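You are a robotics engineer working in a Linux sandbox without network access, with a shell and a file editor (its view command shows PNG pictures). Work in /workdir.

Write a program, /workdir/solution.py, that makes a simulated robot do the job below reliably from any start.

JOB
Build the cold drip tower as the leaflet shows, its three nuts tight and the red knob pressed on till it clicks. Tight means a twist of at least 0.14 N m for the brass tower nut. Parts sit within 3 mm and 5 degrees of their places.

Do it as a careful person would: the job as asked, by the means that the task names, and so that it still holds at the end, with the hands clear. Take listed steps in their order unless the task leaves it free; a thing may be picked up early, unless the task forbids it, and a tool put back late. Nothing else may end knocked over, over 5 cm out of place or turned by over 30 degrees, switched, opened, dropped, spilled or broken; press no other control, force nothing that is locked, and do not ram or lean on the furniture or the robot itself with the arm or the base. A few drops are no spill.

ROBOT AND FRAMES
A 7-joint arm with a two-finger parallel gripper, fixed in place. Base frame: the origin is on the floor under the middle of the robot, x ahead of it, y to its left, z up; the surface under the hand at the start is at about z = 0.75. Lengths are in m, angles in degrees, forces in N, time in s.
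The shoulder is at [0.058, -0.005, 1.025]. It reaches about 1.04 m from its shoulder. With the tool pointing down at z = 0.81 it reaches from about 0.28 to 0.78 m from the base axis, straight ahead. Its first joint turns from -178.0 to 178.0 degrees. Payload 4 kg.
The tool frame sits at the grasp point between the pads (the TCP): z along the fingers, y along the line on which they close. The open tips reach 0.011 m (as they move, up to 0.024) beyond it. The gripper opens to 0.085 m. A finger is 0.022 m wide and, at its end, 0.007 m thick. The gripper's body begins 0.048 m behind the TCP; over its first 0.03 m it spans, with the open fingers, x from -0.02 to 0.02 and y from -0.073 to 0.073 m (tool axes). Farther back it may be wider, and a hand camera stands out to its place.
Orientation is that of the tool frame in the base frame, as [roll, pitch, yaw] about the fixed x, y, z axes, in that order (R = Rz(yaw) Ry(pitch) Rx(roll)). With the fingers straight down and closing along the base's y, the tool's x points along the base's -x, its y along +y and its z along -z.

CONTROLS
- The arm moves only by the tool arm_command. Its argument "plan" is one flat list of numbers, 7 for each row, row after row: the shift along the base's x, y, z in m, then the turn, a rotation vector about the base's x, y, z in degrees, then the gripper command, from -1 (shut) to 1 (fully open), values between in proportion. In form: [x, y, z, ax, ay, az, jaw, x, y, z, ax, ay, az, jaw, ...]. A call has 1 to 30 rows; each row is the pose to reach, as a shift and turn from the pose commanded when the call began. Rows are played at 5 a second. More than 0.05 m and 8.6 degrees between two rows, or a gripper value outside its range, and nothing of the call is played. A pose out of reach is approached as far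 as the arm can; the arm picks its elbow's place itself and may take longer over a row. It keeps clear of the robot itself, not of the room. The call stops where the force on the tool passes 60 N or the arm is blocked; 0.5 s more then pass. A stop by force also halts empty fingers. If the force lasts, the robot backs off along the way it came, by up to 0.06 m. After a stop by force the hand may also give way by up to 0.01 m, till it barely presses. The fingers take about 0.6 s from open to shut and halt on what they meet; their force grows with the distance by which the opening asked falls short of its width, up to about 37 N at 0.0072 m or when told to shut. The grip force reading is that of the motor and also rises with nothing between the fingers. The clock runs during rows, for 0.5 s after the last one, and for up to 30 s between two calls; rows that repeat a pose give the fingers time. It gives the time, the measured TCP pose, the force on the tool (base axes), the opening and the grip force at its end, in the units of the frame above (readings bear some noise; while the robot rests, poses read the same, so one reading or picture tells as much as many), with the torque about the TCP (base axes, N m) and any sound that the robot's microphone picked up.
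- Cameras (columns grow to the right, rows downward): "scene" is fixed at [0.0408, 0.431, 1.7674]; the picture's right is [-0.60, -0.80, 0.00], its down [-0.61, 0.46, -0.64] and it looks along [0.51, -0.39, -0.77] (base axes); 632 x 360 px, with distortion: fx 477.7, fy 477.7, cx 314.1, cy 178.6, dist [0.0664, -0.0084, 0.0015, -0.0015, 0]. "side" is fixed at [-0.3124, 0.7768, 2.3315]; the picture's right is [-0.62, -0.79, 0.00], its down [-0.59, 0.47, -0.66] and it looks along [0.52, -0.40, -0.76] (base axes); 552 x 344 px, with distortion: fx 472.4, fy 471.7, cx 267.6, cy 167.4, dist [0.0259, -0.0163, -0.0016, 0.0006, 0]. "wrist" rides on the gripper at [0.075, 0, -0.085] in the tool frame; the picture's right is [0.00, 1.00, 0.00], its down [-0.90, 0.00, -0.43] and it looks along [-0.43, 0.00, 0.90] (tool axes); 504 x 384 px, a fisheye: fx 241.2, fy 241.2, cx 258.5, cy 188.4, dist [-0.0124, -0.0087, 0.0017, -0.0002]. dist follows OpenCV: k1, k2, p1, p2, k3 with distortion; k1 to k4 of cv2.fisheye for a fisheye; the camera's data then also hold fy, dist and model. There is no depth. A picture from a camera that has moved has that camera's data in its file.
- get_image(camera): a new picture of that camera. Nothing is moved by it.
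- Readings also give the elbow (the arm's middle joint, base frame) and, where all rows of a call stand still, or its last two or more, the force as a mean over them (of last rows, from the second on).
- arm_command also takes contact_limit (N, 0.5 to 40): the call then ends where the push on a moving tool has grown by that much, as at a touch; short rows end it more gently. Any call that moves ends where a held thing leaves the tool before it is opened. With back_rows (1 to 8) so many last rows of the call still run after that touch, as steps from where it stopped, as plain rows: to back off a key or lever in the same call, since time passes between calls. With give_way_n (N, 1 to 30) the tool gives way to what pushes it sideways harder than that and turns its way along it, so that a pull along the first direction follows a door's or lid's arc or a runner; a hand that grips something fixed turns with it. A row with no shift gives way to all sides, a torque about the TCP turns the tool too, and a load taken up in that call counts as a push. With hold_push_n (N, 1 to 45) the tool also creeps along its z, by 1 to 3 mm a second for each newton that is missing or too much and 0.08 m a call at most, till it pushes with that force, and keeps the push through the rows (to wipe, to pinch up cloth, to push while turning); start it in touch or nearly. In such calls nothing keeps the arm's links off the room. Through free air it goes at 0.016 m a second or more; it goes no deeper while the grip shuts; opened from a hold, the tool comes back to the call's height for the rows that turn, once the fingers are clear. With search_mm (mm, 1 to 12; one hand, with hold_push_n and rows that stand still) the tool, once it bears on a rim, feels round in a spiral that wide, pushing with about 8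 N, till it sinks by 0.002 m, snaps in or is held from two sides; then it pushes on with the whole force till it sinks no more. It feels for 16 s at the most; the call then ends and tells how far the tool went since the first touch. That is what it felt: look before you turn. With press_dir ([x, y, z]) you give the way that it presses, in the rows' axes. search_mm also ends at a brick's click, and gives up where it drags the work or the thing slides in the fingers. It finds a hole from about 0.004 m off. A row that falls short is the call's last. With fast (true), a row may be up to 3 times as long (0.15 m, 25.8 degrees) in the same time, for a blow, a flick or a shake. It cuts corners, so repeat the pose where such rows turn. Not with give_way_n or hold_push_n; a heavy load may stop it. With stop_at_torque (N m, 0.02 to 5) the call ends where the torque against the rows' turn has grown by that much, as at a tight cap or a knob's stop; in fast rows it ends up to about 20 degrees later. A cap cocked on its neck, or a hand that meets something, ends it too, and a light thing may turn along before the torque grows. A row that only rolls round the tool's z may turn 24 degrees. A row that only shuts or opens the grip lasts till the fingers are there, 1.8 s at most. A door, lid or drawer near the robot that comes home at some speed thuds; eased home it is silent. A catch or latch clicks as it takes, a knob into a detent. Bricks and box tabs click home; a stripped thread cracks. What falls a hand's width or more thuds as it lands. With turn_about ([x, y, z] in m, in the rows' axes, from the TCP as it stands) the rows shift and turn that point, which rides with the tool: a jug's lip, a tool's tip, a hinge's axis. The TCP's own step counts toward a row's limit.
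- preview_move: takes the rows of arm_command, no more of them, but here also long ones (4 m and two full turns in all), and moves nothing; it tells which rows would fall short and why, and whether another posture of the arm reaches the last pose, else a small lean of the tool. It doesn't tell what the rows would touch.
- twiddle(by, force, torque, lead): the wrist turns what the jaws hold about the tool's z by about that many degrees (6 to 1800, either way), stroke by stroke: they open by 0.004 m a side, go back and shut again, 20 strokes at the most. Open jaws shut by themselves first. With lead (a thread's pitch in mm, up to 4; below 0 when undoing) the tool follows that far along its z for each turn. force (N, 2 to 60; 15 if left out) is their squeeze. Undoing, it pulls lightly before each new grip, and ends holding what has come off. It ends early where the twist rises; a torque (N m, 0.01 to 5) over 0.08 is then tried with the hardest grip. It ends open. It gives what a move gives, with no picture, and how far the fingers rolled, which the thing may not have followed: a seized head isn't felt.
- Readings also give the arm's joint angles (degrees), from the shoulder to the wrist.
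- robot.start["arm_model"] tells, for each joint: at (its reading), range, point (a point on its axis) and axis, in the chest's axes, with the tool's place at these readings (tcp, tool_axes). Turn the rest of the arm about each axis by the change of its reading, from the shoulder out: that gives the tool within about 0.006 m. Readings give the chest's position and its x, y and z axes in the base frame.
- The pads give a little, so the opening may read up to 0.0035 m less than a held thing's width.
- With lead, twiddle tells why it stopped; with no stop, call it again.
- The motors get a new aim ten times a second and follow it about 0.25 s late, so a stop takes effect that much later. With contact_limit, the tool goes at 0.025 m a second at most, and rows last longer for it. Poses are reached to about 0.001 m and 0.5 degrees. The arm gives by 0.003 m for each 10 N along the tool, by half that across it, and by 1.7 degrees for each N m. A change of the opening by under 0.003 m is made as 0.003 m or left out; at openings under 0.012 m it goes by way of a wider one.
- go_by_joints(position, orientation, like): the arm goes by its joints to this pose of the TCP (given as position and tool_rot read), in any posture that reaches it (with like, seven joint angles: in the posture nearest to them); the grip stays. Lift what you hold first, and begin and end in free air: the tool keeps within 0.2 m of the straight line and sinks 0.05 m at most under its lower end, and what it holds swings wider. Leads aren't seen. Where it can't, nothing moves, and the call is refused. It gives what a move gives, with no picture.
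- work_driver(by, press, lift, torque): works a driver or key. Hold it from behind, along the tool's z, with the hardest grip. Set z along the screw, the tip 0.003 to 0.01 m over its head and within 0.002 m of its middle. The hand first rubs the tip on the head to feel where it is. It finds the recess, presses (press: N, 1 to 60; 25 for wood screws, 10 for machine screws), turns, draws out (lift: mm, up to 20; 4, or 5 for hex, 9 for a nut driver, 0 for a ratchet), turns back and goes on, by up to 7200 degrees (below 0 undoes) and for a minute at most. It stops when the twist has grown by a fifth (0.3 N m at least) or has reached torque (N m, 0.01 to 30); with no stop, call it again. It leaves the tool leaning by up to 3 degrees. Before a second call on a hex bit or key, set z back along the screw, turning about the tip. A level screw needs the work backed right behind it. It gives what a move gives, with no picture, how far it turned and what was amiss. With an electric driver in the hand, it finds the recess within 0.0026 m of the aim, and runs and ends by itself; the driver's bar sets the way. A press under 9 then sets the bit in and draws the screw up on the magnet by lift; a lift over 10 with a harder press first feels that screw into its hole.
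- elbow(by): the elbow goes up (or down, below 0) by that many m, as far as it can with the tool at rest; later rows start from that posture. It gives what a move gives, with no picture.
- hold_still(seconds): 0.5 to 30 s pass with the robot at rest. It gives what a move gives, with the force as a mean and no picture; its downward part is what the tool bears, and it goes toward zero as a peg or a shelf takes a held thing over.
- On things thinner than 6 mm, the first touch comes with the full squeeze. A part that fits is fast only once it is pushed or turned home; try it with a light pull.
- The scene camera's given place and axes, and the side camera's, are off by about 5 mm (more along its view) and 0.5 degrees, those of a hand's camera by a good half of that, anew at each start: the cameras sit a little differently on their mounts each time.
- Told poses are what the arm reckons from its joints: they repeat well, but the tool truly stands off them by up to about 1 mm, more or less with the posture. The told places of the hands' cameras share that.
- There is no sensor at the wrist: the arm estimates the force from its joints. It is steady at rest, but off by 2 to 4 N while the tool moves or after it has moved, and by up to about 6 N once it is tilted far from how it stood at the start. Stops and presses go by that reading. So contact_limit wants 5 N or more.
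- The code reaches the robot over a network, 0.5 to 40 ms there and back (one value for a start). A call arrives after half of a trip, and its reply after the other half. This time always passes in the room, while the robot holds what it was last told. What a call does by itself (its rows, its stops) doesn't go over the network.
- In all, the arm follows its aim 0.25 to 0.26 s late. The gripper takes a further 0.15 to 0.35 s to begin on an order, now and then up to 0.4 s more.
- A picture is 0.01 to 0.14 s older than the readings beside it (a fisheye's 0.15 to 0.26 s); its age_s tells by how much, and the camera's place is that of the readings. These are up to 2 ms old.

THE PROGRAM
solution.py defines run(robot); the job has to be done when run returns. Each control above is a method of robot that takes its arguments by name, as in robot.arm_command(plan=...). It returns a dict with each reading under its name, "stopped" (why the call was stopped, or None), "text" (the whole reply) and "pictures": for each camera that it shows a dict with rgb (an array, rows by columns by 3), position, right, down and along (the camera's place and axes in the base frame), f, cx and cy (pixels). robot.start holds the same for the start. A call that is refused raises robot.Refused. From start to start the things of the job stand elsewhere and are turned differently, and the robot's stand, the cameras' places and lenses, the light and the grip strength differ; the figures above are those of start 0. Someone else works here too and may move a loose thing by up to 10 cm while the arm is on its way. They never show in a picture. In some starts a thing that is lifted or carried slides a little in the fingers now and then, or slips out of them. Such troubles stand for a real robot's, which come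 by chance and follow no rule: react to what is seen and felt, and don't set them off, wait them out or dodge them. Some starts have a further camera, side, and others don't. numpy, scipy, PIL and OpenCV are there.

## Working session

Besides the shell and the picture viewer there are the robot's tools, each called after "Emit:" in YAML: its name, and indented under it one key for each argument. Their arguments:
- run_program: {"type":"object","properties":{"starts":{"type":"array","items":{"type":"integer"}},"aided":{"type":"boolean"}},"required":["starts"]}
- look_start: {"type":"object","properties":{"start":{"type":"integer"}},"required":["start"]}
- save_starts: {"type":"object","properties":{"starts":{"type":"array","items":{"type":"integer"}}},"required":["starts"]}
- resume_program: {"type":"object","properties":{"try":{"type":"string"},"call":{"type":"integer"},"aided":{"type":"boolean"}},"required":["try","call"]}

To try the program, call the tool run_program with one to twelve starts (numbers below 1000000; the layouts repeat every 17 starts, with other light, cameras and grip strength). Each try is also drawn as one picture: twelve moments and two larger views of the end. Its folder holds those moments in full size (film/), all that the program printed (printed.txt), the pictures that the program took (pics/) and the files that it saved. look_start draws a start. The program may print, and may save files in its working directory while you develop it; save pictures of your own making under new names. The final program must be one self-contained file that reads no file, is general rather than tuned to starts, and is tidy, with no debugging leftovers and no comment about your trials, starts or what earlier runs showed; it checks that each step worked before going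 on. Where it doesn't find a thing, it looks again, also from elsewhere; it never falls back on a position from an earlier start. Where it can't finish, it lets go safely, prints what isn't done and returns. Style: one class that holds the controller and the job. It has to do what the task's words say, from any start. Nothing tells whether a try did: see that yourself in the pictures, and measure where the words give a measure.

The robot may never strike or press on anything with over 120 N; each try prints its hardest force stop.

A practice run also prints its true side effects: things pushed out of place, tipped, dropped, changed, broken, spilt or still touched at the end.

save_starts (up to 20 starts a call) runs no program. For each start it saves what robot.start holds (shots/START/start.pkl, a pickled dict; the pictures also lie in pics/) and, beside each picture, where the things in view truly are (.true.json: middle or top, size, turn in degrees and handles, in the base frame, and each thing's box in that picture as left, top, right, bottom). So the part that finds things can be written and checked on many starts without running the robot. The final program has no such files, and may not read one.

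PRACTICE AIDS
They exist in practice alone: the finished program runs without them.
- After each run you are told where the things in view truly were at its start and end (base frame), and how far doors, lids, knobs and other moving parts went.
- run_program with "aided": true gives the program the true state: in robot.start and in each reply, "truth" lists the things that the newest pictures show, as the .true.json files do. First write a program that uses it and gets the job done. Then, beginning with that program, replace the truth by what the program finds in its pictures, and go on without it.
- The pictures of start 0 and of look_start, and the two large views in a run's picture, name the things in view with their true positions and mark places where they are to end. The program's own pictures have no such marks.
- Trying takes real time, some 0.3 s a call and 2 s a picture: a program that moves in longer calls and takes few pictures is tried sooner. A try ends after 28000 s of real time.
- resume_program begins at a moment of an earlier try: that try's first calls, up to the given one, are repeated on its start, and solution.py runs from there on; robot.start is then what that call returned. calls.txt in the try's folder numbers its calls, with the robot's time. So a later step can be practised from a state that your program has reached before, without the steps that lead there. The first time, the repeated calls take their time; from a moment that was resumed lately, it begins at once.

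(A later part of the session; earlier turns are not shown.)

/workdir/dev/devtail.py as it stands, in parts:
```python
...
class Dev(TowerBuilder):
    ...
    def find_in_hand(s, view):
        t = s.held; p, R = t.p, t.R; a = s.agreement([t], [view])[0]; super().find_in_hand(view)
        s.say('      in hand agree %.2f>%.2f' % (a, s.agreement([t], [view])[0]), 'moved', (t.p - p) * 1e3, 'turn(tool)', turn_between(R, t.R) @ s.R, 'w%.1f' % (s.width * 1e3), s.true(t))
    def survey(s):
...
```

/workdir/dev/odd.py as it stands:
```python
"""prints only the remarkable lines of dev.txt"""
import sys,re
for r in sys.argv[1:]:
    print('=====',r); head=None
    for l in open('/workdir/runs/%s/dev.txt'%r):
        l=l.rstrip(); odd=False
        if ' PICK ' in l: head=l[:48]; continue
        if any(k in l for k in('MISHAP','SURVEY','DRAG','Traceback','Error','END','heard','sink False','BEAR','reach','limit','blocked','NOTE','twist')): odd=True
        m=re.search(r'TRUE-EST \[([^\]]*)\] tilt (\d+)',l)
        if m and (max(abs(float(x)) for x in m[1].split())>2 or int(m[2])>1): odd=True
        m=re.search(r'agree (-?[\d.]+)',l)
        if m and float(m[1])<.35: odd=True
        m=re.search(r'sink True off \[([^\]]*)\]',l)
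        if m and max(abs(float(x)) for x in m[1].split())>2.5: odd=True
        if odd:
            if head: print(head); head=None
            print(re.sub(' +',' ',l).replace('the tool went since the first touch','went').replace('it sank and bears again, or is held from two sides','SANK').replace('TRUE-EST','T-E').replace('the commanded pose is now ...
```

Emit:
run_program:
  starts: [21,23,25,26,27,31,34,36,46]
  aided: true

```text
start 21: the program ran to its end; ended at 901 s after 657 calls; force stops 0; side effects: none; picture: runs/024_start21/film.png
truly, at the start (base frame, m): tower base middle [0.486, -0.415, 0.877], turned 48.0 degrees; wooden pillar middle [0.653, -0.155, 0.81], turned -152.0 degrees; wooden pillar middle [0.677, -0.201, 0.81], turned -152.0 degrees; wooden pillar middle [0.609, -0.179, 0.81], turned -152.0 degrees; ring shelf middle [0.664, 0.041, 0.756], turned -68.0 degrees; wooden pillar middle [0.633, -0.225, 0.81], turned -152.0 degrees; wooden pillar middle [0.565, -0.203, 0.81], turned -152.0 degrees; wooden pillar middle [0.59, -0.249, 0.81], turned -152.0 degrees; ring shelf middle [0.456, -0.099, 0.756], turned 81.0 degrees; banded carafe middle [0.248, -0.558, 0.785], turned -149.0 degrees; carafe funnel middle [0.22, -0.434, 0.758], turned 140.0 degrees; amber grounds glass middle [0.162, -0.612, 0.781], turned 35.0 degrees; steel filter middle [0.333, -0.48, 0.777], turned 61.0 degrees; spreader dish middle [0.218, -0.705, 0.757], turned 0.0 degrees; blue water glass middle [0.015, -0.639, 0.789], turned -21.0 degrees; valve needle middle [0.535, -0.249, 0.812], turned -152.0 degrees
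truly, at the end (base frame, m): tower base middle [0.486, -0.415, 0.877], turned 49.0 degrees; wooden pillar middle [0.44, -0.373, 0.816], turned 152.0 degrees; wooden pillar middle [0.44, -0.374, 0.928], turned -178.0 degrees; wooden pillar middle [0.545, -0.395, 0.816], turned 162.0 degrees; ring shelf middle [0.501, -0.409, 0.984], turned -71.0 degrees; wooden pillar middle [0.545, -0.395, 0.928], turned -173.0 degrees; wooden pillar middle [0.474, -0.476, 0.816], turned -147.0 degrees; wooden pillar middle [0.473, -0.476, 0.928], turned -176.0 degrees; ring shelf middle [0.474, -0.405, 0.872], turned 49.0 degrees; banded carafe middle [0.488, -0.416, 0.801], turned -121.0 degrees; carafe funnel middle [0.488, -0.417, 0.837], turned 169.0 degrees; amber grounds glass middle [0.487, -0.416, 0.895], turned 18.0 degrees; steel filter middle [0.487, -0.416, 0.895], turned 79.0 degrees; spreader dish middle [0.487, -0.416, 0.93], turned 29.0 degrees; blue water glass middle [0.486, -0.415, 1.009], turned 28.0 degrees; valve needle middle [0.487, -0.415, 1.024], turned -168.0 degrees

start 23: the program ran to its end; ended at 958 s after 687 calls; force stops 0; side effects: none; picture: runs/024_start23/film.png
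truly, at the start (base frame, m): tower base middle [0.605, -0.11, 0.877], turned -90.0 degrees; wooden pillar middle [0.506, 0.208, 0.81], turned -103.0 degrees; wooden pillar middle [0.557, 0.196, 0.81], turned -103.0 degrees; wooden pillar middle [0.495, 0.159, 0.81], turned -103.0 degrees; ring shelf middle [0.809, 0.176, 0.756], turned 26.0 degrees; wooden pillar middle [0.545, 0.147, 0.81], turned -103.0 degrees; wooden pillar middle [0.483, 0.111, 0.81], turned -103.0 degrees; wooden pillar middle [0.534, 0.099, 0.81], turned -103.0 degrees; ring shelf middle [0.78, -0.06, 0.756], turned 3.0 degrees; banded carafe middle [0.647, -0.26, 0.785], turned -26.0 degrees; carafe funnel middle [0.437, -0.176, 0.758], turned -37.0 degrees; amber grounds glass middle [0.726, -0.561, 0.781], turned 53.0 degrees; steel filter middle [0.672, -0.39, 0.777], turned -91.0 degrees; spreader dish middle [0.563, -0.376, 0.757], turned 160.0 degrees; blue water glass middle [0.598, -0.602, 0.789], turned 100.0 degrees; valve needle middle [0.498, 0.058, 0.812], turned -103.0 degrees
truly, at the end (base frame, m): tower base middle [0.605, -0.11, 0.877], turned -90.0 degrees; wooden pillar middle [0.668, -0.11, 0.816], turned -157.0 degrees; wooden pillar middle [0.574, -0.056, 0.928], turned -127.0 degrees; wooden pillar middle [0.574, -0.164, 0.816], turned -71.0 degrees; ring shelf middle [0.597, -0.097, 0.984], turned 30.0 degrees; wooden pillar middle [0.573, -0.164, 0.928], turned -130.0 degrees; wooden pillar middle [0.574, -0.057, 0.816], turned -101.0 degrees; wooden pillar middle [0.667, -0.11, 0.928], turned -123.0 degrees; ring shelf middle [0.621, -0.111, 0.872], turned -90.0 degrees; banded carafe middle [0.606, -0.112, 0.801], turned -61.0 degrees; carafe funnel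 middle [0.606, -0.113, 0.837], turned 45.0 degrees; amber grounds glass middle [0.605, -0.112, 0.895], turned 95.0 degrees; steel filter middle [0.604, -0.113, 0.895], turned -115.0 degrees; spreader dish middle [0.604, -0.112, 0.93], turned -105.0 degrees; blue water glass middle [0.606, -0.111, 1.009], turned 140.0 degrees; valve needle middle [0.607, -0.111, 1.024], turned -124.0 degrees

start 25: the program ran to its end; ended at 960 s after 686 calls; force stops 0; side effects: none; picture: runs/024_start25/film.png
truly, at the start (base frame, m): tower base middle [0.597, -0.026, 0.877], turned -84.0 degrees; wooden pillar middle [0.563, 0.275, 0.81], turned -98.0 degrees; wooden pillar middle [0.614, 0.268, 0.81], turned -98.0 degrees; wooden pillar middle [0.556, 0.225, 0.81], turned -98.0 degrees; ring shelf middle [0.413, 0.264, 0.756], turned 87.0 degrees; wooden pillar middle [0.607, 0.218, 0.81], turned -98.0 degrees; wooden pillar middle [0.549, 0.176, 0.81], turned -98.0 degrees; wooden pillar middle [0.601, 0.169, 0.81], turned -98.0 degrees; ring shelf middle [0.836, 0.227, 0.756], turned -138.0 degrees; banded carafe middle [0.428, -0.016, 0.785], turned 106.0 degrees; carafe funnel middle [0.587, -0.293, 0.758], turned 178.0 degrees; amber grounds glass middle [0.35, -0.319, 0.781], turned 64.0 degrees; steel filter middle [0.47, -0.162, 0.777], turned 177.0 degrees; spreader dish middle [0.561, -0.453, 0.757], turned -3.0 degrees; blue water glass middle [0.715, -0.212, 0.789], turned 13.0 degrees; valve needle middle [0.569, 0.125, 0.812], turned -98.0 degrees
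truly, at the end (base frame, m): tower base middle [0.596, -0.025, 0.877], turned -85.0 degrees; wooden pillar middle [0.561, 0.026, 0.816], turned -137.0 degrees; wooden pillar middle [0.561, 0.026, 0.928], turned -107.0 degrees; wooden pillar middle [0.57, -0.081, 0.816], turned -151.0 degrees; ring shelf middle [0.588, -0.012, 0.872], turned 35.0 degrees; wooden pillar middle [0.57, -0.081, 0.928], turned -124.0 degrees; wooden pillar middle [0.658, -0.021, 0.816], turned -179.0 degrees; wooden pillar middle [0.658, -0.02, 0.928], turned -113.0 degrees; ring shelf middle [0.59, -0.039, 0.984], turned 155.0 degrees; banded carafe middle [0.595, -0.025, 0.801], turned 55.0 degrees; carafe funnel middle [0.594, -0.025, 0.837], turned 153.0 degrees; amber grounds glass middle [0.598, -0.024, 0.895], turned 113.0 degrees; steel filter middle [0.599, -0.024, 0.895], turned -159.0 degrees; spreader dish middle [0.599, -0.024, 0.93], turned 32.0 degrees; blue water glass middle [0.597, -0.024, 1.009], turned 45.0 degrees; valve needle middle [0.597, -0.024, 1.024], turned -117.0 degrees

start 26: the program ran to its end; ended at 984 s after 711 calls; force stops 0; side effects: none; picture: runs/024_start26/film.png
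truly, at the start (base frame, m): tower base middle [0.615, -0.117, 0.877], turned -81.0 degrees; wooden pillar middle [0.571, 0.222, 0.81], turned -91.0 degrees; wooden pillar middle [0.623, 0.221, 0.81], turned -91.0 degrees; wooden pillar middle [0.57, 0.172, 0.81], turned -91.0 degrees; ring shelf middle [0.401, 0.213, 0.756], turned -36.0 degrees; wooden pillar middle [0.622, 0.171, 0.81], turned -91.0 degrees; wooden pillar middle [0.569, 0.122, 0.81], turned -91.0 degrees; wooden pillar middle [0.621, 0.121, 0.81], turned -91.0 degrees; ring shelf middle [0.819, 0.058, 0.756], turned 163.0 degrees; banded carafe middle [0.8, -0.13, 0.785], turned -118.0 degrees; carafe funnel middle [0.54, -0.556, 0.758], turned -100.0 degrees; amber grounds glass middle [0.552, -0.305, 0.781], turned 41.0 degrees; steel filter middle [0.495, -0.453, 0.777], turned -174.0 degrees; spreader dish middle [0.561, -0.662, 0.757], turned 122.0 degrees; blue water glass middle [0.674, -0.527, 0.789], turned 174.0 degrees; valve needle middle [0.594, 0.074, 0.812], turned -91.0 degrees
truly, at the end (base frame, m): tower base middle [0.615, -0.118, 0.877], turned -80.0 degrees; wooden pillar middle [0.574, -0.071, 0.816], turned -93.0 degrees; wooden pillar middle [0.576, -0.071, 0.928], turned -122.0 degrees; wooden pillar middle [0.595, -0.177, 0.816], turned -101.0 degrees; ring shelf middle [0.631, -0.116, 0.872], turned -80.0 degrees; wooden pillar middle [0.594, -0.176, 0.928], turned -133.0 degrees; wooden pillar middle [0.677, -0.107, 0.816], turned 177.0 degrees; wooden pillar middle [0.676, -0.107, 0.928], turned -122.0 degrees; ring shelf middle [0.611, -0.133, 0.984], turned 160.0 degrees; banded carafe middle [0.616, -0.119, 0.801], turned 36.0 degrees; carafe funnel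 middle [0.616, -0.119, 0.837], turned 88.0 degrees; amber grounds glass middle [0.617, -0.118, 0.895], turned 77.0 degrees; steel filter middle [0.618, -0.118, 0.895], turned -124.0 degrees; spreader dish middle [0.618, -0.118, 0.93], turned -177.0 degrees; blue water glass middle [0.616, -0.117, 1.009], turned -156.0 degrees; valve needle middle [0.617, -0.118, 1.024], turned -110.0 degrees

start 27: the program ran to its end; ended at 990 s after 724 calls; force stops 0; side effects: none; picture: runs/024_start27/film.png
truly, at the start (base frame, m): tower base middle [0.484, -0.436, 0.877], turned -128.0 degrees; wooden pillar middle [0.608, -0.149, 0.81], turned -157.0 degrees; wooden pillar middle [0.628, -0.197, 0.81], turned -157.0 degrees; wooden pillar middle [0.561, -0.168, 0.81], turned -157.0 degrees; ring shelf middle [0.697, -0.055, 0.756], turned 34.0 degrees; wooden pillar middle [0.582, -0.216, 0.81], turned -157.0 degrees; wooden pillar middle [0.515, -0.188, 0.81], turned -157.0 degrees; wooden pillar middle [0.535, -0.236, 0.81], turned -157.0 degrees; ring shelf middle [0.802, -0.331, 0.756], turned 0.0 degrees; banded carafe middle [0.319, -0.492, 0.785], turned -124.0 degrees; carafe funnel middle [0.164, -0.629, 0.758], turned 166.0 degrees; amber grounds glass middle [0.326, -0.708, 0.781], turned -104.0 degrees; steel filter middle [0.339, -0.602, 0.777], turned -121.0 degrees; spreader dish middle [0.027, -0.639, 0.757], turned 107.0 degrees; blue water glass middle [0.232, -0.767, 0.789], turned 167.0 degrees; valve needle middle [0.481, -0.23, 0.812], turned -157.0 degrees
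truly, at the end (base frame, m): tower base middle [0.481, -0.393, 0.877], turned -113.0 degrees; wooden pillar middle [0.473, -0.331, 0.816], turned 154.0 degrees; wooden pillar middle [0.473, -0.331, 0.928], turned -175.0 degrees; wooden pillar middle [0.432, -0.43, 0.816], turned -138.0 degrees; ring shelf middle [0.479, -0.377, 0.872], turned 7.0 degrees; wooden pillar middle [0.432, -0.43, 0.928], turned -180.0 degrees; wooden pillar middle [0.538, -0.417, 0.816], turned 150.0 degrees; wooden pillar middle [0.538, -0.416, 0.928], turned -175.0 degrees; ring shelf middle [0.479, -0.377, 0.984], turned 7.0 degrees; banded carafe middle [0.483, -0.393, 0.801], turned -147.0 degrees; carafe funnel middle [0.484, -0.393, 0.837], turned 164.0 degrees; amber grounds glass middle [0.48, -0.393, 0.895], turned -56.0 degrees; steel filter middle [0.481, -0.392, 0.895], turned -79.0 degrees; spreader dish middle [0.482, -0.394, 0.932], turned 178.0 degrees; blue water glass middle [0.48, -0.393, 1.009], turned -160.0 degrees; valve needle middle [0.48, -0.393, 1.024], turned -170.0 degrees

start 31: the program ran to its end; ended at 998 s after 715 calls; force stops 0; side effects: none; picture: runs/024_start31/film.png
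truly, at the start (base frame, m): tower base middle [0.474, -0.409, 0.877], turned -136.0 degrees; wooden pillar middle [0.635, -0.116, 0.81], turned -155.0 degrees; wooden pillar middle [0.657, -0.164, 0.81], turned -155.0 degrees; wooden pillar middle [0.59, -0.137, 0.81], turned -155.0 degrees; ring shelf middle [0.758, -0.004, 0.756], turned 148.0 degrees; wooden pillar middle [0.611, -0.184, 0.81], turned -155.0 degrees; wooden pillar middle [0.544, -0.158, 0.81], turned -155.0 degrees; wooden pillar middle [0.566, -0.205, 0.81], turned -155.0 degrees; ring shelf middle [0.825, -0.363, 0.756], turned -94.0 degrees; banded carafe middle [0.391, -0.229, 0.785], turned 154.0 degrees; carafe funnel middle [0.377, -0.531, 0.758], turned -155.0 degrees; amber grounds glass middle [0.32, -0.291, 0.781], turned -27.0 degrees; steel filter middle [0.188, -0.602, 0.777], turned 33.0 degrees; spreader dish middle [0.199, -0.429, 0.757], turned -47.0 degrees; blue water glass middle [0.283, -0.637, 0.789], turned -168.0 degrees; valve needle middle [0.511, -0.202, 0.812], turned -155.0 degrees
truly, at the end (base frame, m): tower base middle [0.474, -0.409, 0.877], turned -136.0 degrees; wooden pillar middle [0.414, -0.424, 0.816], turned 128.0 degrees; wooden pillar middle [0.517, -0.453, 0.928], turned 127.0 degrees; wooden pillar middle [0.492, -0.349, 0.816], turned 136.0 degrees; ring shelf middle [0.479, -0.394, 0.872], turned -16.0 degrees; wooden pillar middle [0.492, -0.349, 0.928], turned 144.0 degrees; wooden pillar middle [0.517, -0.454, 0.816], turned -86.0 degrees; wooden pillar middle [0.414, -0.424, 0.928], turned 129.0 degrees; ring shelf middle [0.485, -0.421, 0.984], turned -136.0 degrees; banded carafe middle [0.476, -0.409, 0.801], turned -158.0 degrees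; carafe funnel middle [0.477, -0.408, 0.837], turned -82.0 degrees; amber grounds glass middle [0.476, -0.41, 0.895], turned -69.0 degrees; steel filter middle [0.477, -0.409, 0.895], turned 21.0 degrees; spreader dish middle [0.477, -0.41, 0.93], turned -68.0 degrees; blue water glass middle [0.473, -0.411, 1.009], turned 170.0 degrees; valve needle middle [0.474, -0.411, 1.024], turned 139.0 degrees
Mishap: there is no free way for the arm

start 34: the program ran to its end; ended at 1086 s after 781 calls; force stops 0; side effects: none; picture: runs/024_start34/film.png
truly, at the start (base frame, m): tower base middle [0.655, -0.029, 0.877], turned -90.0 degrees; wooden pillar middle [0.491, 0.281, 0.81], turned -86.0 degrees; wooden pillar middle [0.543, 0.285, 0.81], turned -86.0 degrees; wooden pillar middle [0.495, 0.232, 0.81], turned -86.0 degrees; ring shelf middle [0.709, 0.169, 0.756], turned 1.0 degrees; wooden pillar middle [0.546, 0.235, 0.81], turned -86.0 degrees; wooden pillar middle [0.498, 0.182, 0.81], turned -86.0 degrees; wooden pillar middle [0.55, 0.185, 0.81], turned -86.0 degrees; ring shelf middle [0.883, 0.308, 0.756], turned -64.0 degrees; banded carafe middle [0.804, 0.046, 0.785], turned 158.0 degrees; carafe funnel middle [0.446, -0.01, 0.758], turned 152.0 degrees; amber grounds glass middle [0.502, -0.301, 0.781], turned -12.0 degrees; steel filter middle [0.378, -0.431, 0.777], turned -137.0 degrees; spreader dish middle [0.492, -0.166, 0.757], turned -172.0 degrees; blue water glass middle [0.723, -0.485, 0.789], turned 110.0 degrees; valve needle middle [0.527, 0.136, 0.812], turned -86.0 degrees
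truly, at the end (base frame, m): tower base middle [0.627, -0.063, 0.877], turned -100.0 degrees; wooden pillar middle [0.688, -0.074, 0.816], turned -16.0 degrees; wooden pillar middle [0.587, -0.11, 0.816], turned -67.0 degrees; wooden pillar middle [0.606, -0.004, 0.816], turned -61.0 degrees; ring shelf middle [0.622, -0.049, 0.872], turned 20.0 degrees; wooden pillar middle [0.688, -0.075, 0.928], turned -162.0 degrees; wooden pillar middle [0.607, -0.005, 0.928], turned -156.0 degrees; wooden pillar middle [0.587, -0.11, 0.928], turned -169.0 degrees; ring shelf middle [0.643, -0.066, 0.984], turned -100.0 degrees; banded carafe middle [0.629, -0.062, 0.801], turned 13.0 degrees; carafe funnel middle [0.63, -0.062, 0.837], turned -158.0 degrees; amber grounds glass middle [0.628, -0.064, 0.895], turned 19.0 degrees; steel filter middle [0.629, -0.063, 0.895], turned -144.0 degrees; spreader dish middle [0.629, -0.064, 0.932], turned 177.0 degrees; blue water glass middle [0.627, -0.063, 1.009], turned 109.0 degrees; valve needle middle [0.627, -0.064, 1.024], turned -152.0 degrees
Mishap: the filter is not where it was seen

start 36: the program ran to its end; ended at 330 s after 216 calls; force stops 0; side effects: none; picture: runs/024_start36/film.png
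truly, at the start (base frame, m): tower base middle [0.747, 0.028, 0.877], turned -111.0 degrees; wooden pillar middle [0.487, 0.226, 0.81], turned -75.0 degrees; wooden pillar middle [0.537, 0.24, 0.81], turned -75.0 degrees; wooden pillar middle [0.5, 0.178, 0.81], turned -75.0 degrees; ring shelf middle [0.589, 0.352, 0.756], turned 4.0 degrees; wooden pillar middle [0.55, 0.191, 0.81], turned -75.0 degrees; wooden pillar middle [0.513, 0.13, 0.81], turned -75.0 degrees; wooden pillar middle [0.563, 0.143, 0.81], turned -75.0 degrees; ring shelf middle [0.833, 0.229, 0.756], turned 171.0 degrees; banded carafe middle [0.425, -0.127, 0.785], turned -85.0 degrees; carafe funnel middle [0.567, -0.035, 0.758], turned 65.0 degrees; amber grounds glass middle [0.722, -0.182, 0.781], turned 13.0 degrees; steel filter middle [0.454, -0.377, 0.777], turned -158.0 degrees; spreader dish middle [0.461, -0.462, 0.757], turned 90.0 degrees; blue water glass middle [0.674, -0.452, 0.789], turned -4.0 degrees; valve needle middle [0.55, 0.09, 0.812], turned -75.0 degrees
truly, at the end (base frame, m): tower base middle [0.63, -0.046, 0.877], turned -126.0 degrees; wooden pillar middle [0.68, -0.083, 0.816], turned -24.0 degrees; wooden pillar middle [0.537, 0.239, 0.81], turned -75.0 degrees; wooden pillar middle [0.5, 0.177, 0.81], turned -75.0 degrees; ring shelf middle [0.589, 0.352, 0.756], turned 4.0 degrees; wooden pillar middle [0.55, 0.191, 0.81], turned -75.0 degrees; wooden pillar middle [0.513, 0.129, 0.81], turned -75.0 degrees; wooden pillar middle [0.563, 0.143, 0.81], turned -75.0 degrees; ring shelf middle [0.833, 0.229, 0.756], turned 171.0 degrees; banded carafe middle [0.63, -0.045, 0.801], turned -40.0 degrees; carafe funnel middle [0.63, -0.045, 0.837], turned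 95.0 degrees; amber grounds glass middle [0.722, -0.182, 0.781], turned 13.0 degrees; steel filter middle [0.454, -0.377, 0.777], turned -158.0 degrees; spreader dish middle [0.461, -0.462, 0.757], turned 90.0 degrees; blue water glass middle [0.674, -0.452, 0.789], turned -4.0 degrees; valve needle middle [0.55, 0.09, 0.812], turned -75.0 degrees
Mishap: there is no free way for the arm
Mishap: there is no free way for the arm
Mishap: there is no free way for the arm
Mishap: there is no free way for the arm
Mishap: there is no free way for the arm
Mishap: there is no free way for the arm
Not done: pillar, pillar, shelf, amber glass, filter, dish, pillar, pillar, pillar, shelf, nut, nut, nut, blue glass, needle, lid, knob

start 46: the program ran to its end; ended at 1401 s after 1003 calls; force stops 0; side effects: none; picture: runs/024_start46/film.png
truly, at the start (base frame, m): tower base middle [0.647, -0.388, 0.877], turned 50.0 degrees; wooden pillar middle [0.608, -0.171, 0.81], turned -138.0 degrees; wooden pillar middle [0.643, -0.21, 0.81], turned -138.0 degrees; wooden pillar middle [0.571, -0.205, 0.81], turned -138.0 degrees; ring shelf middle [0.476, -0.034, 0.756], turned 45.0 degrees; wooden pillar middle [0.605, -0.243, 0.81], turned -138.0 degrees; wooden pillar middle [0.533, -0.238, 0.81], turned -138.0 degrees; wooden pillar middle [0.568, -0.277, 0.81], turned -138.0 degrees; ring shelf middle [0.776, -0.108, 0.756], turned -14.0 degrees; banded carafe middle [0.357, -0.505, 0.785], turned 86.0 degrees; carafe funnel middle [0.342, -0.3, 0.758], turned 44.0 degrees; amber grounds glass middle [0.118, -0.357, 0.781], turned 130.0 degrees; steel filter middle [0.288, -0.574, 0.777], turned -110.0 degrees; spreader dish middle [0.128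, -0.549, 0.757], turned -50.0 degrees; blue water glass middle [0.209, -0.764, 0.789], turned -91.0 degrees; valve needle middle [0.515, -0.289, 0.812], turned -138.0 degrees
truly, at the end (base frame, m): tower base middle [0.434, -0.445, 0.877], turned -52.0 degrees; wooden pillar middle [0.376, -0.421, 0.816], turned 128.0 degrees; wooden pillar middle [0.442, -0.506, 0.928], turned -119.0 degrees; wooden pillar middle [0.483, -0.406, 0.816], turned 129.0 degrees; ring shelf middle [0.419, -0.439, 0.872], turned 68.0 degrees; wooden pillar middle [0.482, -0.407, 0.928], turned -110.0 degrees; wooden pillar middle [0.442, -0.507, 0.816], turned -118.0 degrees; wooden pillar middle [0.376, -0.421, 0.928], turned -122.0 degrees; ring shelf middle [0.446, -0.436, 0.984], turned -52.0 degrees; banded carafe middle [0.434, -0.443, 0.801], turned 81.0 degrees; carafe funnel middle [0.434, -0.441, 0.837], turned 21.0 degrees; amber grounds glass middle [0.433, -0.444, 0.895], turned 179.0 degrees; steel filter middle [0.434, -0.444, 0.895], turned -17.0 degrees; spreader dish middle [0.433, -0.445, 0.931], turned -2.0 degrees; blue water glass middle [0.434, -0.446, 1.009], turned -33.0 degrees; valve needle middle [0.435, -0.446, 1.024], turned -116.0 degrees
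Mishap: the base stands too far off
Mishap: stopped in row 4: the held thing left the tool; the commanded pose is now the measured one
```

```bash
cd /workdir; python3 dev/odd.py 024_start{21,23,25,26,27,31,34,36,46} | grep -v "heard\|END\| 0 SURVEY\|PICK knob" | sed 's/ F \[.*//; s/ lean.*//; s/turn(tool)/tt/' | cut -c1-130
```

```text
===== 024_start21
 26 #7 confirm base 1 agree 0.76 moved [ 0.6 -0.6] -0.2 T-E [-4.2 0.7 0. ] tilt 0 yaw -0.4
 26 #7 confirm base 1 agree 0.76 moved [ 0. -0.1] -0.0 T-E [-4.3 0.7 0. ] tilt 0 yaw -0.4
 384 PICK amber glass [ 162.9 -611.9]
 420 BEAR 0.0 [ -0.4 0.5 -12. ] foot 865.2
 501 PICK pillar [ 590.  -248.8]
 530 BEAR 0.0 [-0.3 0.2 0. ] foot 990.0
 534 BEAR 1.5 [ 0.2 -0.2 0. ] foot 989.9
 543 BEAR 0.0 search [ 0.4 0.6 -87.1] foot 902.9
===== 024_start23
 24 #7 confirm base 1 agree 0.73 moved [0.1 0.1] -0.0 T-E [-6. 2.8 0. ] tilt 0 yaw 0.2
 24 #7 confirm base 1 agree 0.73 moved [0. 0.] -0.0 T-E [-6. 2.8 0. ] tilt 0 yaw 0.2
  70 PICK carafe [ 645.8 -259.7]
 133 #22 confirm carafe 1 agree 0.71 moved [-0. -1.4] 0.0 T-E [1.9 2.4 0. ] tilt 0
 133 PICK funnel [ 437.1 -176.3]
 155 #27 sight agree 0.76 carafe agree 0.76 moved [0.3 0.2] off base [ 0.1 -1.3] T-E [1.6 2.2 0. ] tilt 0
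 234 PICK pillar [494.7 158.7]
 264 #39 sight agree 0.33 base agree 0.28 moved [-0. 0.9] off base [0. 0.] T-E [ 0.9 -0.1 0. ] tilt 0 yaw -0.0
 352 PICK shelf [780.7 -75. ]
 380 in hand agree 0.31>0.85 moved [ 0.5 -0. -4.5] tt [ 0.3 -0.1 -1.3] w21.6 T-E [ 0.6 0.4 -0.3] tilt 1 yaw -0.4
 397 PICK amber glass [ 726.  -560.7]
 424 in hand agree 0.33>0.70 moved [ 0.2 -0.3 -5.5] tt [-0. -0. 0.] w55.1 T-E [-1. 0.5 5.2] tilt 1
 429 sink True off [ 0.2 -0.3 -3.8]
 433 PICK amber glass [ 339.2 -403.6]
 467 BEAR 0.0 [ 0.2 -0.1 -0.1] foot 874.0
 471 BEAR 1.5 [-0.2 0. -0.2] foot 873.7
 480 BEAR 0.0 search [-2.4 -2.6 -9.2] foot 864.5
 745 PICK nut [ 535.8 -244. ]
 773 BEAR 0.0 [-0.6 1.4 -8.3] foot 995.7
===== 024_start25
 34 #7 confirm base 1 agree 0.68 moved [-0.4 0.1] 0.1 T-E [-3.1 2.5 0. ] tilt 0 yaw 0.3
 34 #7 confirm base 1 agree 0.68 moved [-0. 0.] 0.0 T-E [-3.1 2.5 0. ] tilt 0 yaw 0.3
  80 PICK carafe [429.7 -14.5]
 104 #18 confirm carafe 1 agree 0.61 moved [ 0.4 -0.5] 0.0 T-E [-2.1 -1.1 0. ] tilt 0
 109 #19 confirm carafe 1 agree 0.53 moved [ 1. -0.4] 0.0 T-E [-3.1 -0.6 0. ] tilt 0
 114 gripped T-E [-3. -0.4 0. ] tilt 0 traced 149 grip-plan [-0.2 0.1 -0.3]
 115 #21 lifted agree 0.69 T-E [-3.1 -0.2 0.4] tilt 0
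 136 BEAR 0.0 [ 0.1 -0.2 -0.2] foot 768.9
 137 in hand agree 0.56>0.63 moved [-0.3 0.5 0.5] tt [ 0. -1. 0.] w62.7 T-E [-1.6 0.8 -0.4] tilt 2
 140 BEAR 1.5 [-0.1 -0.1 -0.1] foot 769.4
 140 sink True off [ 0.5 -0.9 3.4]
 148 PICK funnel [ 588.5 -292.7]
 183 BEAR 0.0 [ 0.1 -0.5 -1.8] foot 833.6
 186 BEAR 0.0 [0.5 0.4 0. ] foot 832.8
 186 in hand agree 0.28>0.32 moved [-0. 0. 0.2] tt [ 0. -0. 0.] w56.1 T-E [-1.1 0.1 0.2] tilt 9
 189 BEAR 1.5 [ 0.4 -0.3 -0.1] foot 833.2
 206 BEAR 0.0 search [-4.2 -3.3 -4.3] foot 828.9
 206 sink True off [-3.4 -3.5 -0.1]
 214 PICK pillar [550.  176.4]
 230 gripped T-E [-2.1 0.6 0. ] tilt 0 traced 40 grip-plan [ 0.1 -0.2 0.2]
 268 PICK pillar [556.6 226.1]
 311 BEAR 0.0 [-0.1 0.2 -9.6] foot 800.5
 336 PICK pillar [563.2 275.7]
 364 BEAR 0.0 [-0.1 0.2 -0.1] foot 989.1
 368 BEAR 1.5 [0. 0.2 0. ] foot 989.1
 378 BEAR 0.0 search [ 0. -3.1 -68.9] foot 920.1
 634 PICK pillar [614.7 268.8]
 660 BEAR 0.0 [0.1 0.2 0. ] foot 989.9
 662 in hand agree 0.11>0.40 moved [-0.2 -0. -6.4] tt [-0. -0.1 0. ] w16.8 T-E [-0.8 0. 6.5] tilt 2
 664 BEAR 1.5 [-0.2 0. 0. ] foot 983.5
 678 BEAR 0.0 search [ 0.3 -2.3 -77.8] foot 905.6
 681 BEAR 0.0 [ 1.2 0.1 -4.3] foot 894.3
 684 sink True off [-4.8 0.8 -5. ]
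 690 PICK shelf [826.5 239.5]
 713 in hand agree 0.57>0.67 moved [ 0.4 -0.4 0.6] tt [-0.1 0.3 -0.6] w21.5 T-E [-0.4 0.1 1. ] tilt 4 yaw -0.0
 721 BEAR 0.0 [-0.1 0. -0.1] foot 979.4
 722 in hand agree 0.66>0.67 moved [-0. -0.1 0.2] tt [-0.1 -0.1 -0.2] w21.5 T-E [-0.8 0.3 0.4] tilt 2 yaw -0.1
===== 024_start26
 34 #7 confirm base 1 agree 0.64 moved [ 0.7 -0. ] -0.9 T-E [-2.5 -0.6 0. ] tilt 0 yaw -0.5
 34 #7 confirm base 1 agree 0.64 moved [0.1 0. ] -0.0 T-E [-2.5 -0.6 0. ] tilt 0 yaw -0.5
 142 PICK funnel [ 539.6 -557.7]
 170 #27 sight agree 0.66 carafe agree 0.62 moved [-0.2 -0.3] off base [-0.4 -0.3] T-E [-0.6 2.3 0. ] tilt 0
 183 BEAR 0.0 [ 0.4 0.6 -2.5] foot 832.5
 186 BEAR 0.0 [ 0. -0.8 -3.3] foot 829.1
 196 PICK pillar [569.1 121.4]
 220 #32 lifted agree 0.67 T-E [-0.5 2.1 -0.1] tilt 0
 409 PICK amber glass [ 551.4 -305.6]
 443 BEAR 0.0 [ 0.7 -0.1 -9.1] foot 864.4
 596 PICK pillar [622.1 170.4]
 622 BEAR 0.0 [-0.5 -0.4 -0.5] foot 1003.1
 626 BEAR 1.5 [ -0.2 0.4 -40.8] foot 954.1
 638 PICK pillar [623.3 220.3]
 664 BEAR 0.0 [-0.3 0. 0. ] foot 1004.4
 668 BEAR 1.5 [ 0.4 -0.3 0. ] foot 1004.4
 679 BEAR 0.0 search [ -3.3 -1.3 -86.2] foot 918.7
 682 sink True off [ 4. -1.6 0.2]
 723 PICK nut [ 406.3 -348.3]
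 751 BEAR 0.0 [-0.3 -0.1 -0.3] foot 1003.2
 755 BEAR 1.5 [-0.4 -0.5 -7.7] foot 995.5
 760 PICK nut [ 562.1 -373.4]
 788 BEAR 0.0 [-0.1 0. 0. ] foot 1003.9
 792 BEAR 1.5 [ 1. -0.2 -0.1] foot 1003.8
 796 BEAR 0.0 search [-3.5 1. -8. ] foot 995.8
===== 024_start27
 35 #7 confirm base 1 agree 0.76 moved [0.1 0. ] -0.0 T-E [-2.7 -0.1 0. ] tilt 0 yaw 0.5
 35 #7 confirm base 1 agree 0.76 moved [-0. 0.] -0.0 T-E [-2.6 -0.1 0. ] tilt 0 yaw 0.5
  85 PICK nut [ 410.1 -337. ]
 126 in hand agree 0.31>0.48 moved [ 0.2 -0.1 -0.5] tt [ 0. -0.1 -0. ] w20.5
 136 DRAG [-20.1 51.2 0. ] gap 12.0 off -20 [-70. 29. 0. 111. 91. -62. -43.]
 229 PICK funnel [ 164.8 -628.2]
 265 BEAR 0.0 [ 0.4 0.3 -2.2] foot 833.8
 267 BEAR 0.0 [-0.2 -0.5 -0.1] foot 832.6
 268 in hand agree 0.02>0.60 moved [-0. 0. -3.8] tt [-0. -0.1 -0. ] w55.7 T-E [ 0.4 -1.5 3.7] tilt 9
 477 PICK amber glass [ 325.6 -707.5]
 512 BEAR 0.0 [-0.3 -0.1 -0.1] foot 873.2
 516 BEAR 1.5 [ 0.4 -0.5 -0.1] foot 873.2
 524 BEAR 0.0 search [-3.7 1.2 -9.9] foot 863.3
 524 sink True off [-3. 0.7 -0.7]
 530 #71 confirm amber glass 1 agree 0.70 moved [ 0.9 -1.1] 0.0 T-E [-2.4 1.6 0. ] tilt 0
 530 PICK filter [ 339.6 -601.6]
 551 #76 sight agree 0.69 amber glass agree 0.63 moved [0. 0.3] off base [ 1. -1.2] T-E [-2.4 1.3 0. ] tilt 0
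 567 PICK dish [  27.5 -638.1]
 601 BEAR 0.0 [-1. -0.1 -0.5] foot 924.6
 602 in hand agree 0.39>0.49 moved [ 0.2 -0.1 -0.5] tt [-0. 0.2 0. ] w59.2 T-E [ 0.7 -0.5 0.6] tilt 4
 608 #84 confirm dish 1 agree 0.79 moved [-0.1 0. ] 0.0 T-E [ 0.7 -0.8 1.8] tilt 4
 718 PICK shelf [ 801.8 -346.2]
 735 gripped T-E [-3.4 0.6 0. ] tilt 0 yaw 5.5 traced 48 grip-plan [ 0.2 -0.3 1.1]
 736 #106 lifted agree 0.21 T-E [-3.9 0.4 -1.3] tilt 2 yaw 5.5
 742 in hand agree 0.23>0.46 moved [-3.5 -0.2 1.1] tt [ 2.5 -0. -5.4] w20.0 T-E [-0.5 0.4 -2.7] tilt 2 yaw 0.4
 750 BEAR 0.0 [0. 0. 0.] foot 991.7
 754 BEAR 1.5 [ 0.2 -0.9 -11.8] foot 980.0
 756 BEAR 0.0 [-0.1 0.1 -0.1] foot 979.6
===== 024_start31
 24 #7 confirm base 1 agree 0.70 moved [ 0. -0.2] -0.1 T-E [-3.1 -3.2 0. ] tilt 0 yaw -0.3
 24 #7 confirm base 1 agree 0.70 moved [ 0. -0.] -0.0 T-E [-3.1 -3.2 0. ] tilt 0 yaw -0.3
 127 PICK funnel [ 377.7 -530.4]
 162 BEAR 0.0 [ 0. -0.5 -2.4] foot 833.0
 165 BEAR 0.0 [-0.3 0.2 -0.1] foot 832.3
 166 in hand agree 0.11>0.55 moved [-0.1 -0. -4.2] tt [ 0. -0.1 0. ] w55.6 T-E [2. 0.7 4.4] tilt 9
 174 PICK pillar [ 544.7 -158. ]
 223 MISHAP there is no free way for the arm
 226 SURVEY from #36
 766 PICK nut [ 119.4 -710.3]
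 799 BEAR 0.0 [-1.2 0.2 -4.9] foot 998.8
 838 PICK blue glass [ 283.3 -636.4]
 870 BEAR 0.0 [0.2 0. 0. ] foot 985.3
 874 BEAR 1.5 [-0.4 0.1 -0.3] foot 985.1
 882 BEAR 0.0 search [ -2. -1.8 -15.4] foot 969.7
 882 sink True off [-3.4 -1.1 -0.3]
===== 024_start34
 67 DRAG [-42.1 -35.4 0. ] gap 12.0 off 10 [ 19. 24. 2. 121. -76. -53. 36.]
 185 PICK funnel [445.9 -10. ]
 218 BEAR 0.0 [-0.6 -0.3 -0.7] foot 833.5
 219 in hand agree 0.07>0.73 moved [ 0.1 0.1 -4.7] tt [-0. -0.3 -0. ] w56.1 T-E [1.1 1.2 4.8] tilt 11
 347 PICK pillar [542.9 284.9]
 386 BEAR 0.0 [ 0.4 0.9 -8.6] foot 994.2
 414 PICK shelf [708.5 153.1]
 441 BEAR 0.0 [ 0. 0. -0.1] foot 989.5
 445 BEAR 1.5 [ -0.6 0.4 -14.4] foot 975.7
 459 PICK amber glass [ 500.8 -301.3]
 493 BEAR 0.0 [ 0. -0.1 -0.1] foot 873.7
 497 BEAR 1.5 [0.2 0.3 0. ] foot 873.7
 505 BEAR 0.0 search [-1.6 -1.9 -9.7] foot 864.0
 510 #65 confirm amber glass 1 agree 0.78 moved [ 1.8 -1. ] -0.0 T-E [-2.5 -0.6 0. ] tilt 0
 510 PICK filter [ 377.9 -430.7]
 518 #66 confirm filter 1 agree 0.03 moved [ 3. -2.] 0.0 T-E [19.1 51.7 0. ] tilt 0
 518 MISHAP the filter is not where it was seen
 520 SURVEY from #67
 613 PICK dish [ 491.5 -166.7]
 643 BEAR 0.0 [-0.2 0.2 0. ] foot 924.9
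 644 in hand agree 0.31>0.37 moved [ 0.2 -0.1 -0.7] tt [-0. 0.3 0. ] w60.1 T-E [-0. 0.5 0.6] tilt 3
 650 #93 confirm dish 1 agree 0.83 moved [-0.5 -0.2] 0.0 T-E [0.6 0.9 1.8] tilt 3
 768 PICK shelf [868.6 300.4]
 786 gripped T-E [-4.9 0.2 0. ] tilt 0 yaw -9.0 traced 26 grip-plan [-0.2 -0.1 0.6]
 786 #115 lifted agree 0.33 T-E [-5.2 0.5 0.5] tilt 0 yaw -9.0
===== 024_start36
 34 #7 confirm base 1 agree 0.76 moved [ 0. -0.1] 0.0 T-E [ 4.1 -2. 0. ] tilt 0 yaw -0.3
 34 #7 confirm base 1 agree 0.77 moved [0. 0.] 0.0 T-E [ 4.1 -2. 0. ] tilt 0 yaw -0.4
  78 PICK funnel [567.6 -35.1]
 125 DRAG [-131.4 -72.4 0. ] gap 12.0 off -40 [-26. 55. 0. 49. -57. 95. 110.]
 173 PICK carafe [ 426.5 -127.6]
 181 #28 confirm carafe 1 agree 0.64 moved [-1. -1.4] 0.0 T-E [-0.5 2.1 0. ] tilt 0
 259 PICK pillar [487.4 226.5]
 310 MISHAP there is no free way for the arm
 313 SURVEY from #45
 315 MISHAP in recovery there is no free way for the arm
 317 SURVEY from #45
 318 MISHAP in recovery there is no free way for the arm
 320 SURVEY from #45
 321 MISHAP in recovery there is no free way for the arm
 324 SURVEY from #45
 325 MISHAP in recovery there is no free way for the arm
 327 SURVEY from #45
 328 MISHAP in recovery there is no free way for the arm
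===== 024_start46
 26 #7 confirm base 1 agree 0.73 moved [-0. -0.1] 0.1 T-E [-4.4 0.2 0. ] tilt 0 yaw -0.5
 26 #7 confirm base 1 agree 0.73 moved [ 0. -0.] -0.0 T-E [-4.4 0.2 0. ] tilt 0 yaw -0.4
  72 PICK nut [ 515.4 -432.9]
 122 DRAG [-61.8 -50.8 0. ] gap 12.0 off 30 [-55. 35. -9. 101. 53. -30. -33.]
 193 DRAG [-69.6 -7.7 0. ] gap 12.0 off 40 [-43. 31. -0. 108. -2. -27. 1.]
 231 DRAG [-81.4 24.6 0. ] gap 12.0 off 40 [-29. 30. 6. 110. -55. -36. 33.]
 310 PICK nut [ 428.6 -338.3]
 342 DRAG [-80.2 50.9 0. ] gap 12.0 off -20 [-76. 58. -1. 43. -54. 103. 111.]
 382 MISHAP the base stands too far off
 385 SURVEY from #58
 432 PICK carafe [  34.8 -463.7]
 487 #77 confirm carafe 1 agree 0.85 moved [-0.6 -1.4] -0.0 T-E [2.2 2.2 0. ] tilt 0
 487 PICK funnel [ 341.4 -300.5]
 509 #82 sight agree 0.74 carafe agree 0.79 moved [-0. 0.5] off base [-0.7 -1.2] T-E [2.2 1.7 0. ] tilt 0
 522 BEAR 0.0 [ 0. -0.1 -0.1] foot 835.2
 525 BEAR 1.5 [-0.1 -1.1 -7. ] foot 828.3
 533 PICK pillar [ 533.1 -238.5]
 569 BEAR 0.0 [0.1 0.3 0. ] foot 990.0
 572 BEAR 1.5 [ 0. -0.1 -0.1] foot 989.9
 582 BEAR 0.0 search [ -1.9 0. -87.2] foot 903.0
 590 BEAR 0.0 [ 0.2 -0.2 -12.3] foot 844.6
 602 BEAR 0.0 [ 0.1 -1.1 -6.5] foot 799.5
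 606 BEAR 0.0 [ 0.4 0.1 -8.6] foot 783.3
 612 BEAR 0.0 [ 0.2 0.4 -7.5] foot 765.5
 612 sink True off [ 3.7 -2.4 -0.5]
 626 #91 confirm base 4 agree 0.66 moved [0.5 3.4] -2.2 T-E [-0. -4.4 0. ] tilt 0 yaw 1.4
 626 #91 confirm pillar 1 agree 0.27 moved [1.4 0.3] 0.0 T-E [-0.6 -5.1 0. ] tilt 0
 626 PICK pillar [ 570.5 -205.3]
 658 #96 sight agree 0.46 base agree 0.44 moved [1.1 0. ] off base [0. 0.] T-E [-1.1 -4.4 0. ] tilt 0 yaw 0.8
 664 BEAR 0.0 [-0.3 0.4 -0.1] foot 1004.1
 667 BEAR 1.5 [ 0.2 -0.2 0. ] foot 1004.1
 681 BEAR 0.0 search [ -3.1 -3.4 -86.3] foot 917.7
 758 PICK shelf [487.2 -45. ]
 776 MISHAP stopped in row 4: the held thing left the tool; 
 779 SURVEY from #109
 829 PICK shelf [506.7 -49.1]
 864 in hand agree 0.21>0.56 moved [ 0.6 -0.5 -5. ] tt [-0.1 -0.2 1.8] w21.6 T-E [-0.3 0.4 -0.1] tilt 2 yaw -1.7
 882 PICK amber glass [ 118.1 -356.9]
 917 BEAR 0.0 [-0.5 0.4 -8.9] foot 864.7
 962 PICK dish [ 128.5 -548.8]
 998 BEAR 0.0 [-0.2 -0.1 -0.1] foot 924.7
1000 in hand agree 0.46>0.48 moved [ 0. -0.1 -0.5] tt [-0. 0.4 0. ] w58.9 T-E [ 0.4 0.1 -0.2] tilt 3
1006 #146 confirm dish 1 agree 0.84 moved [-0.2 -0.2] 0.0 T-E [ 0.4 -0.1 0.8] tilt 3
```

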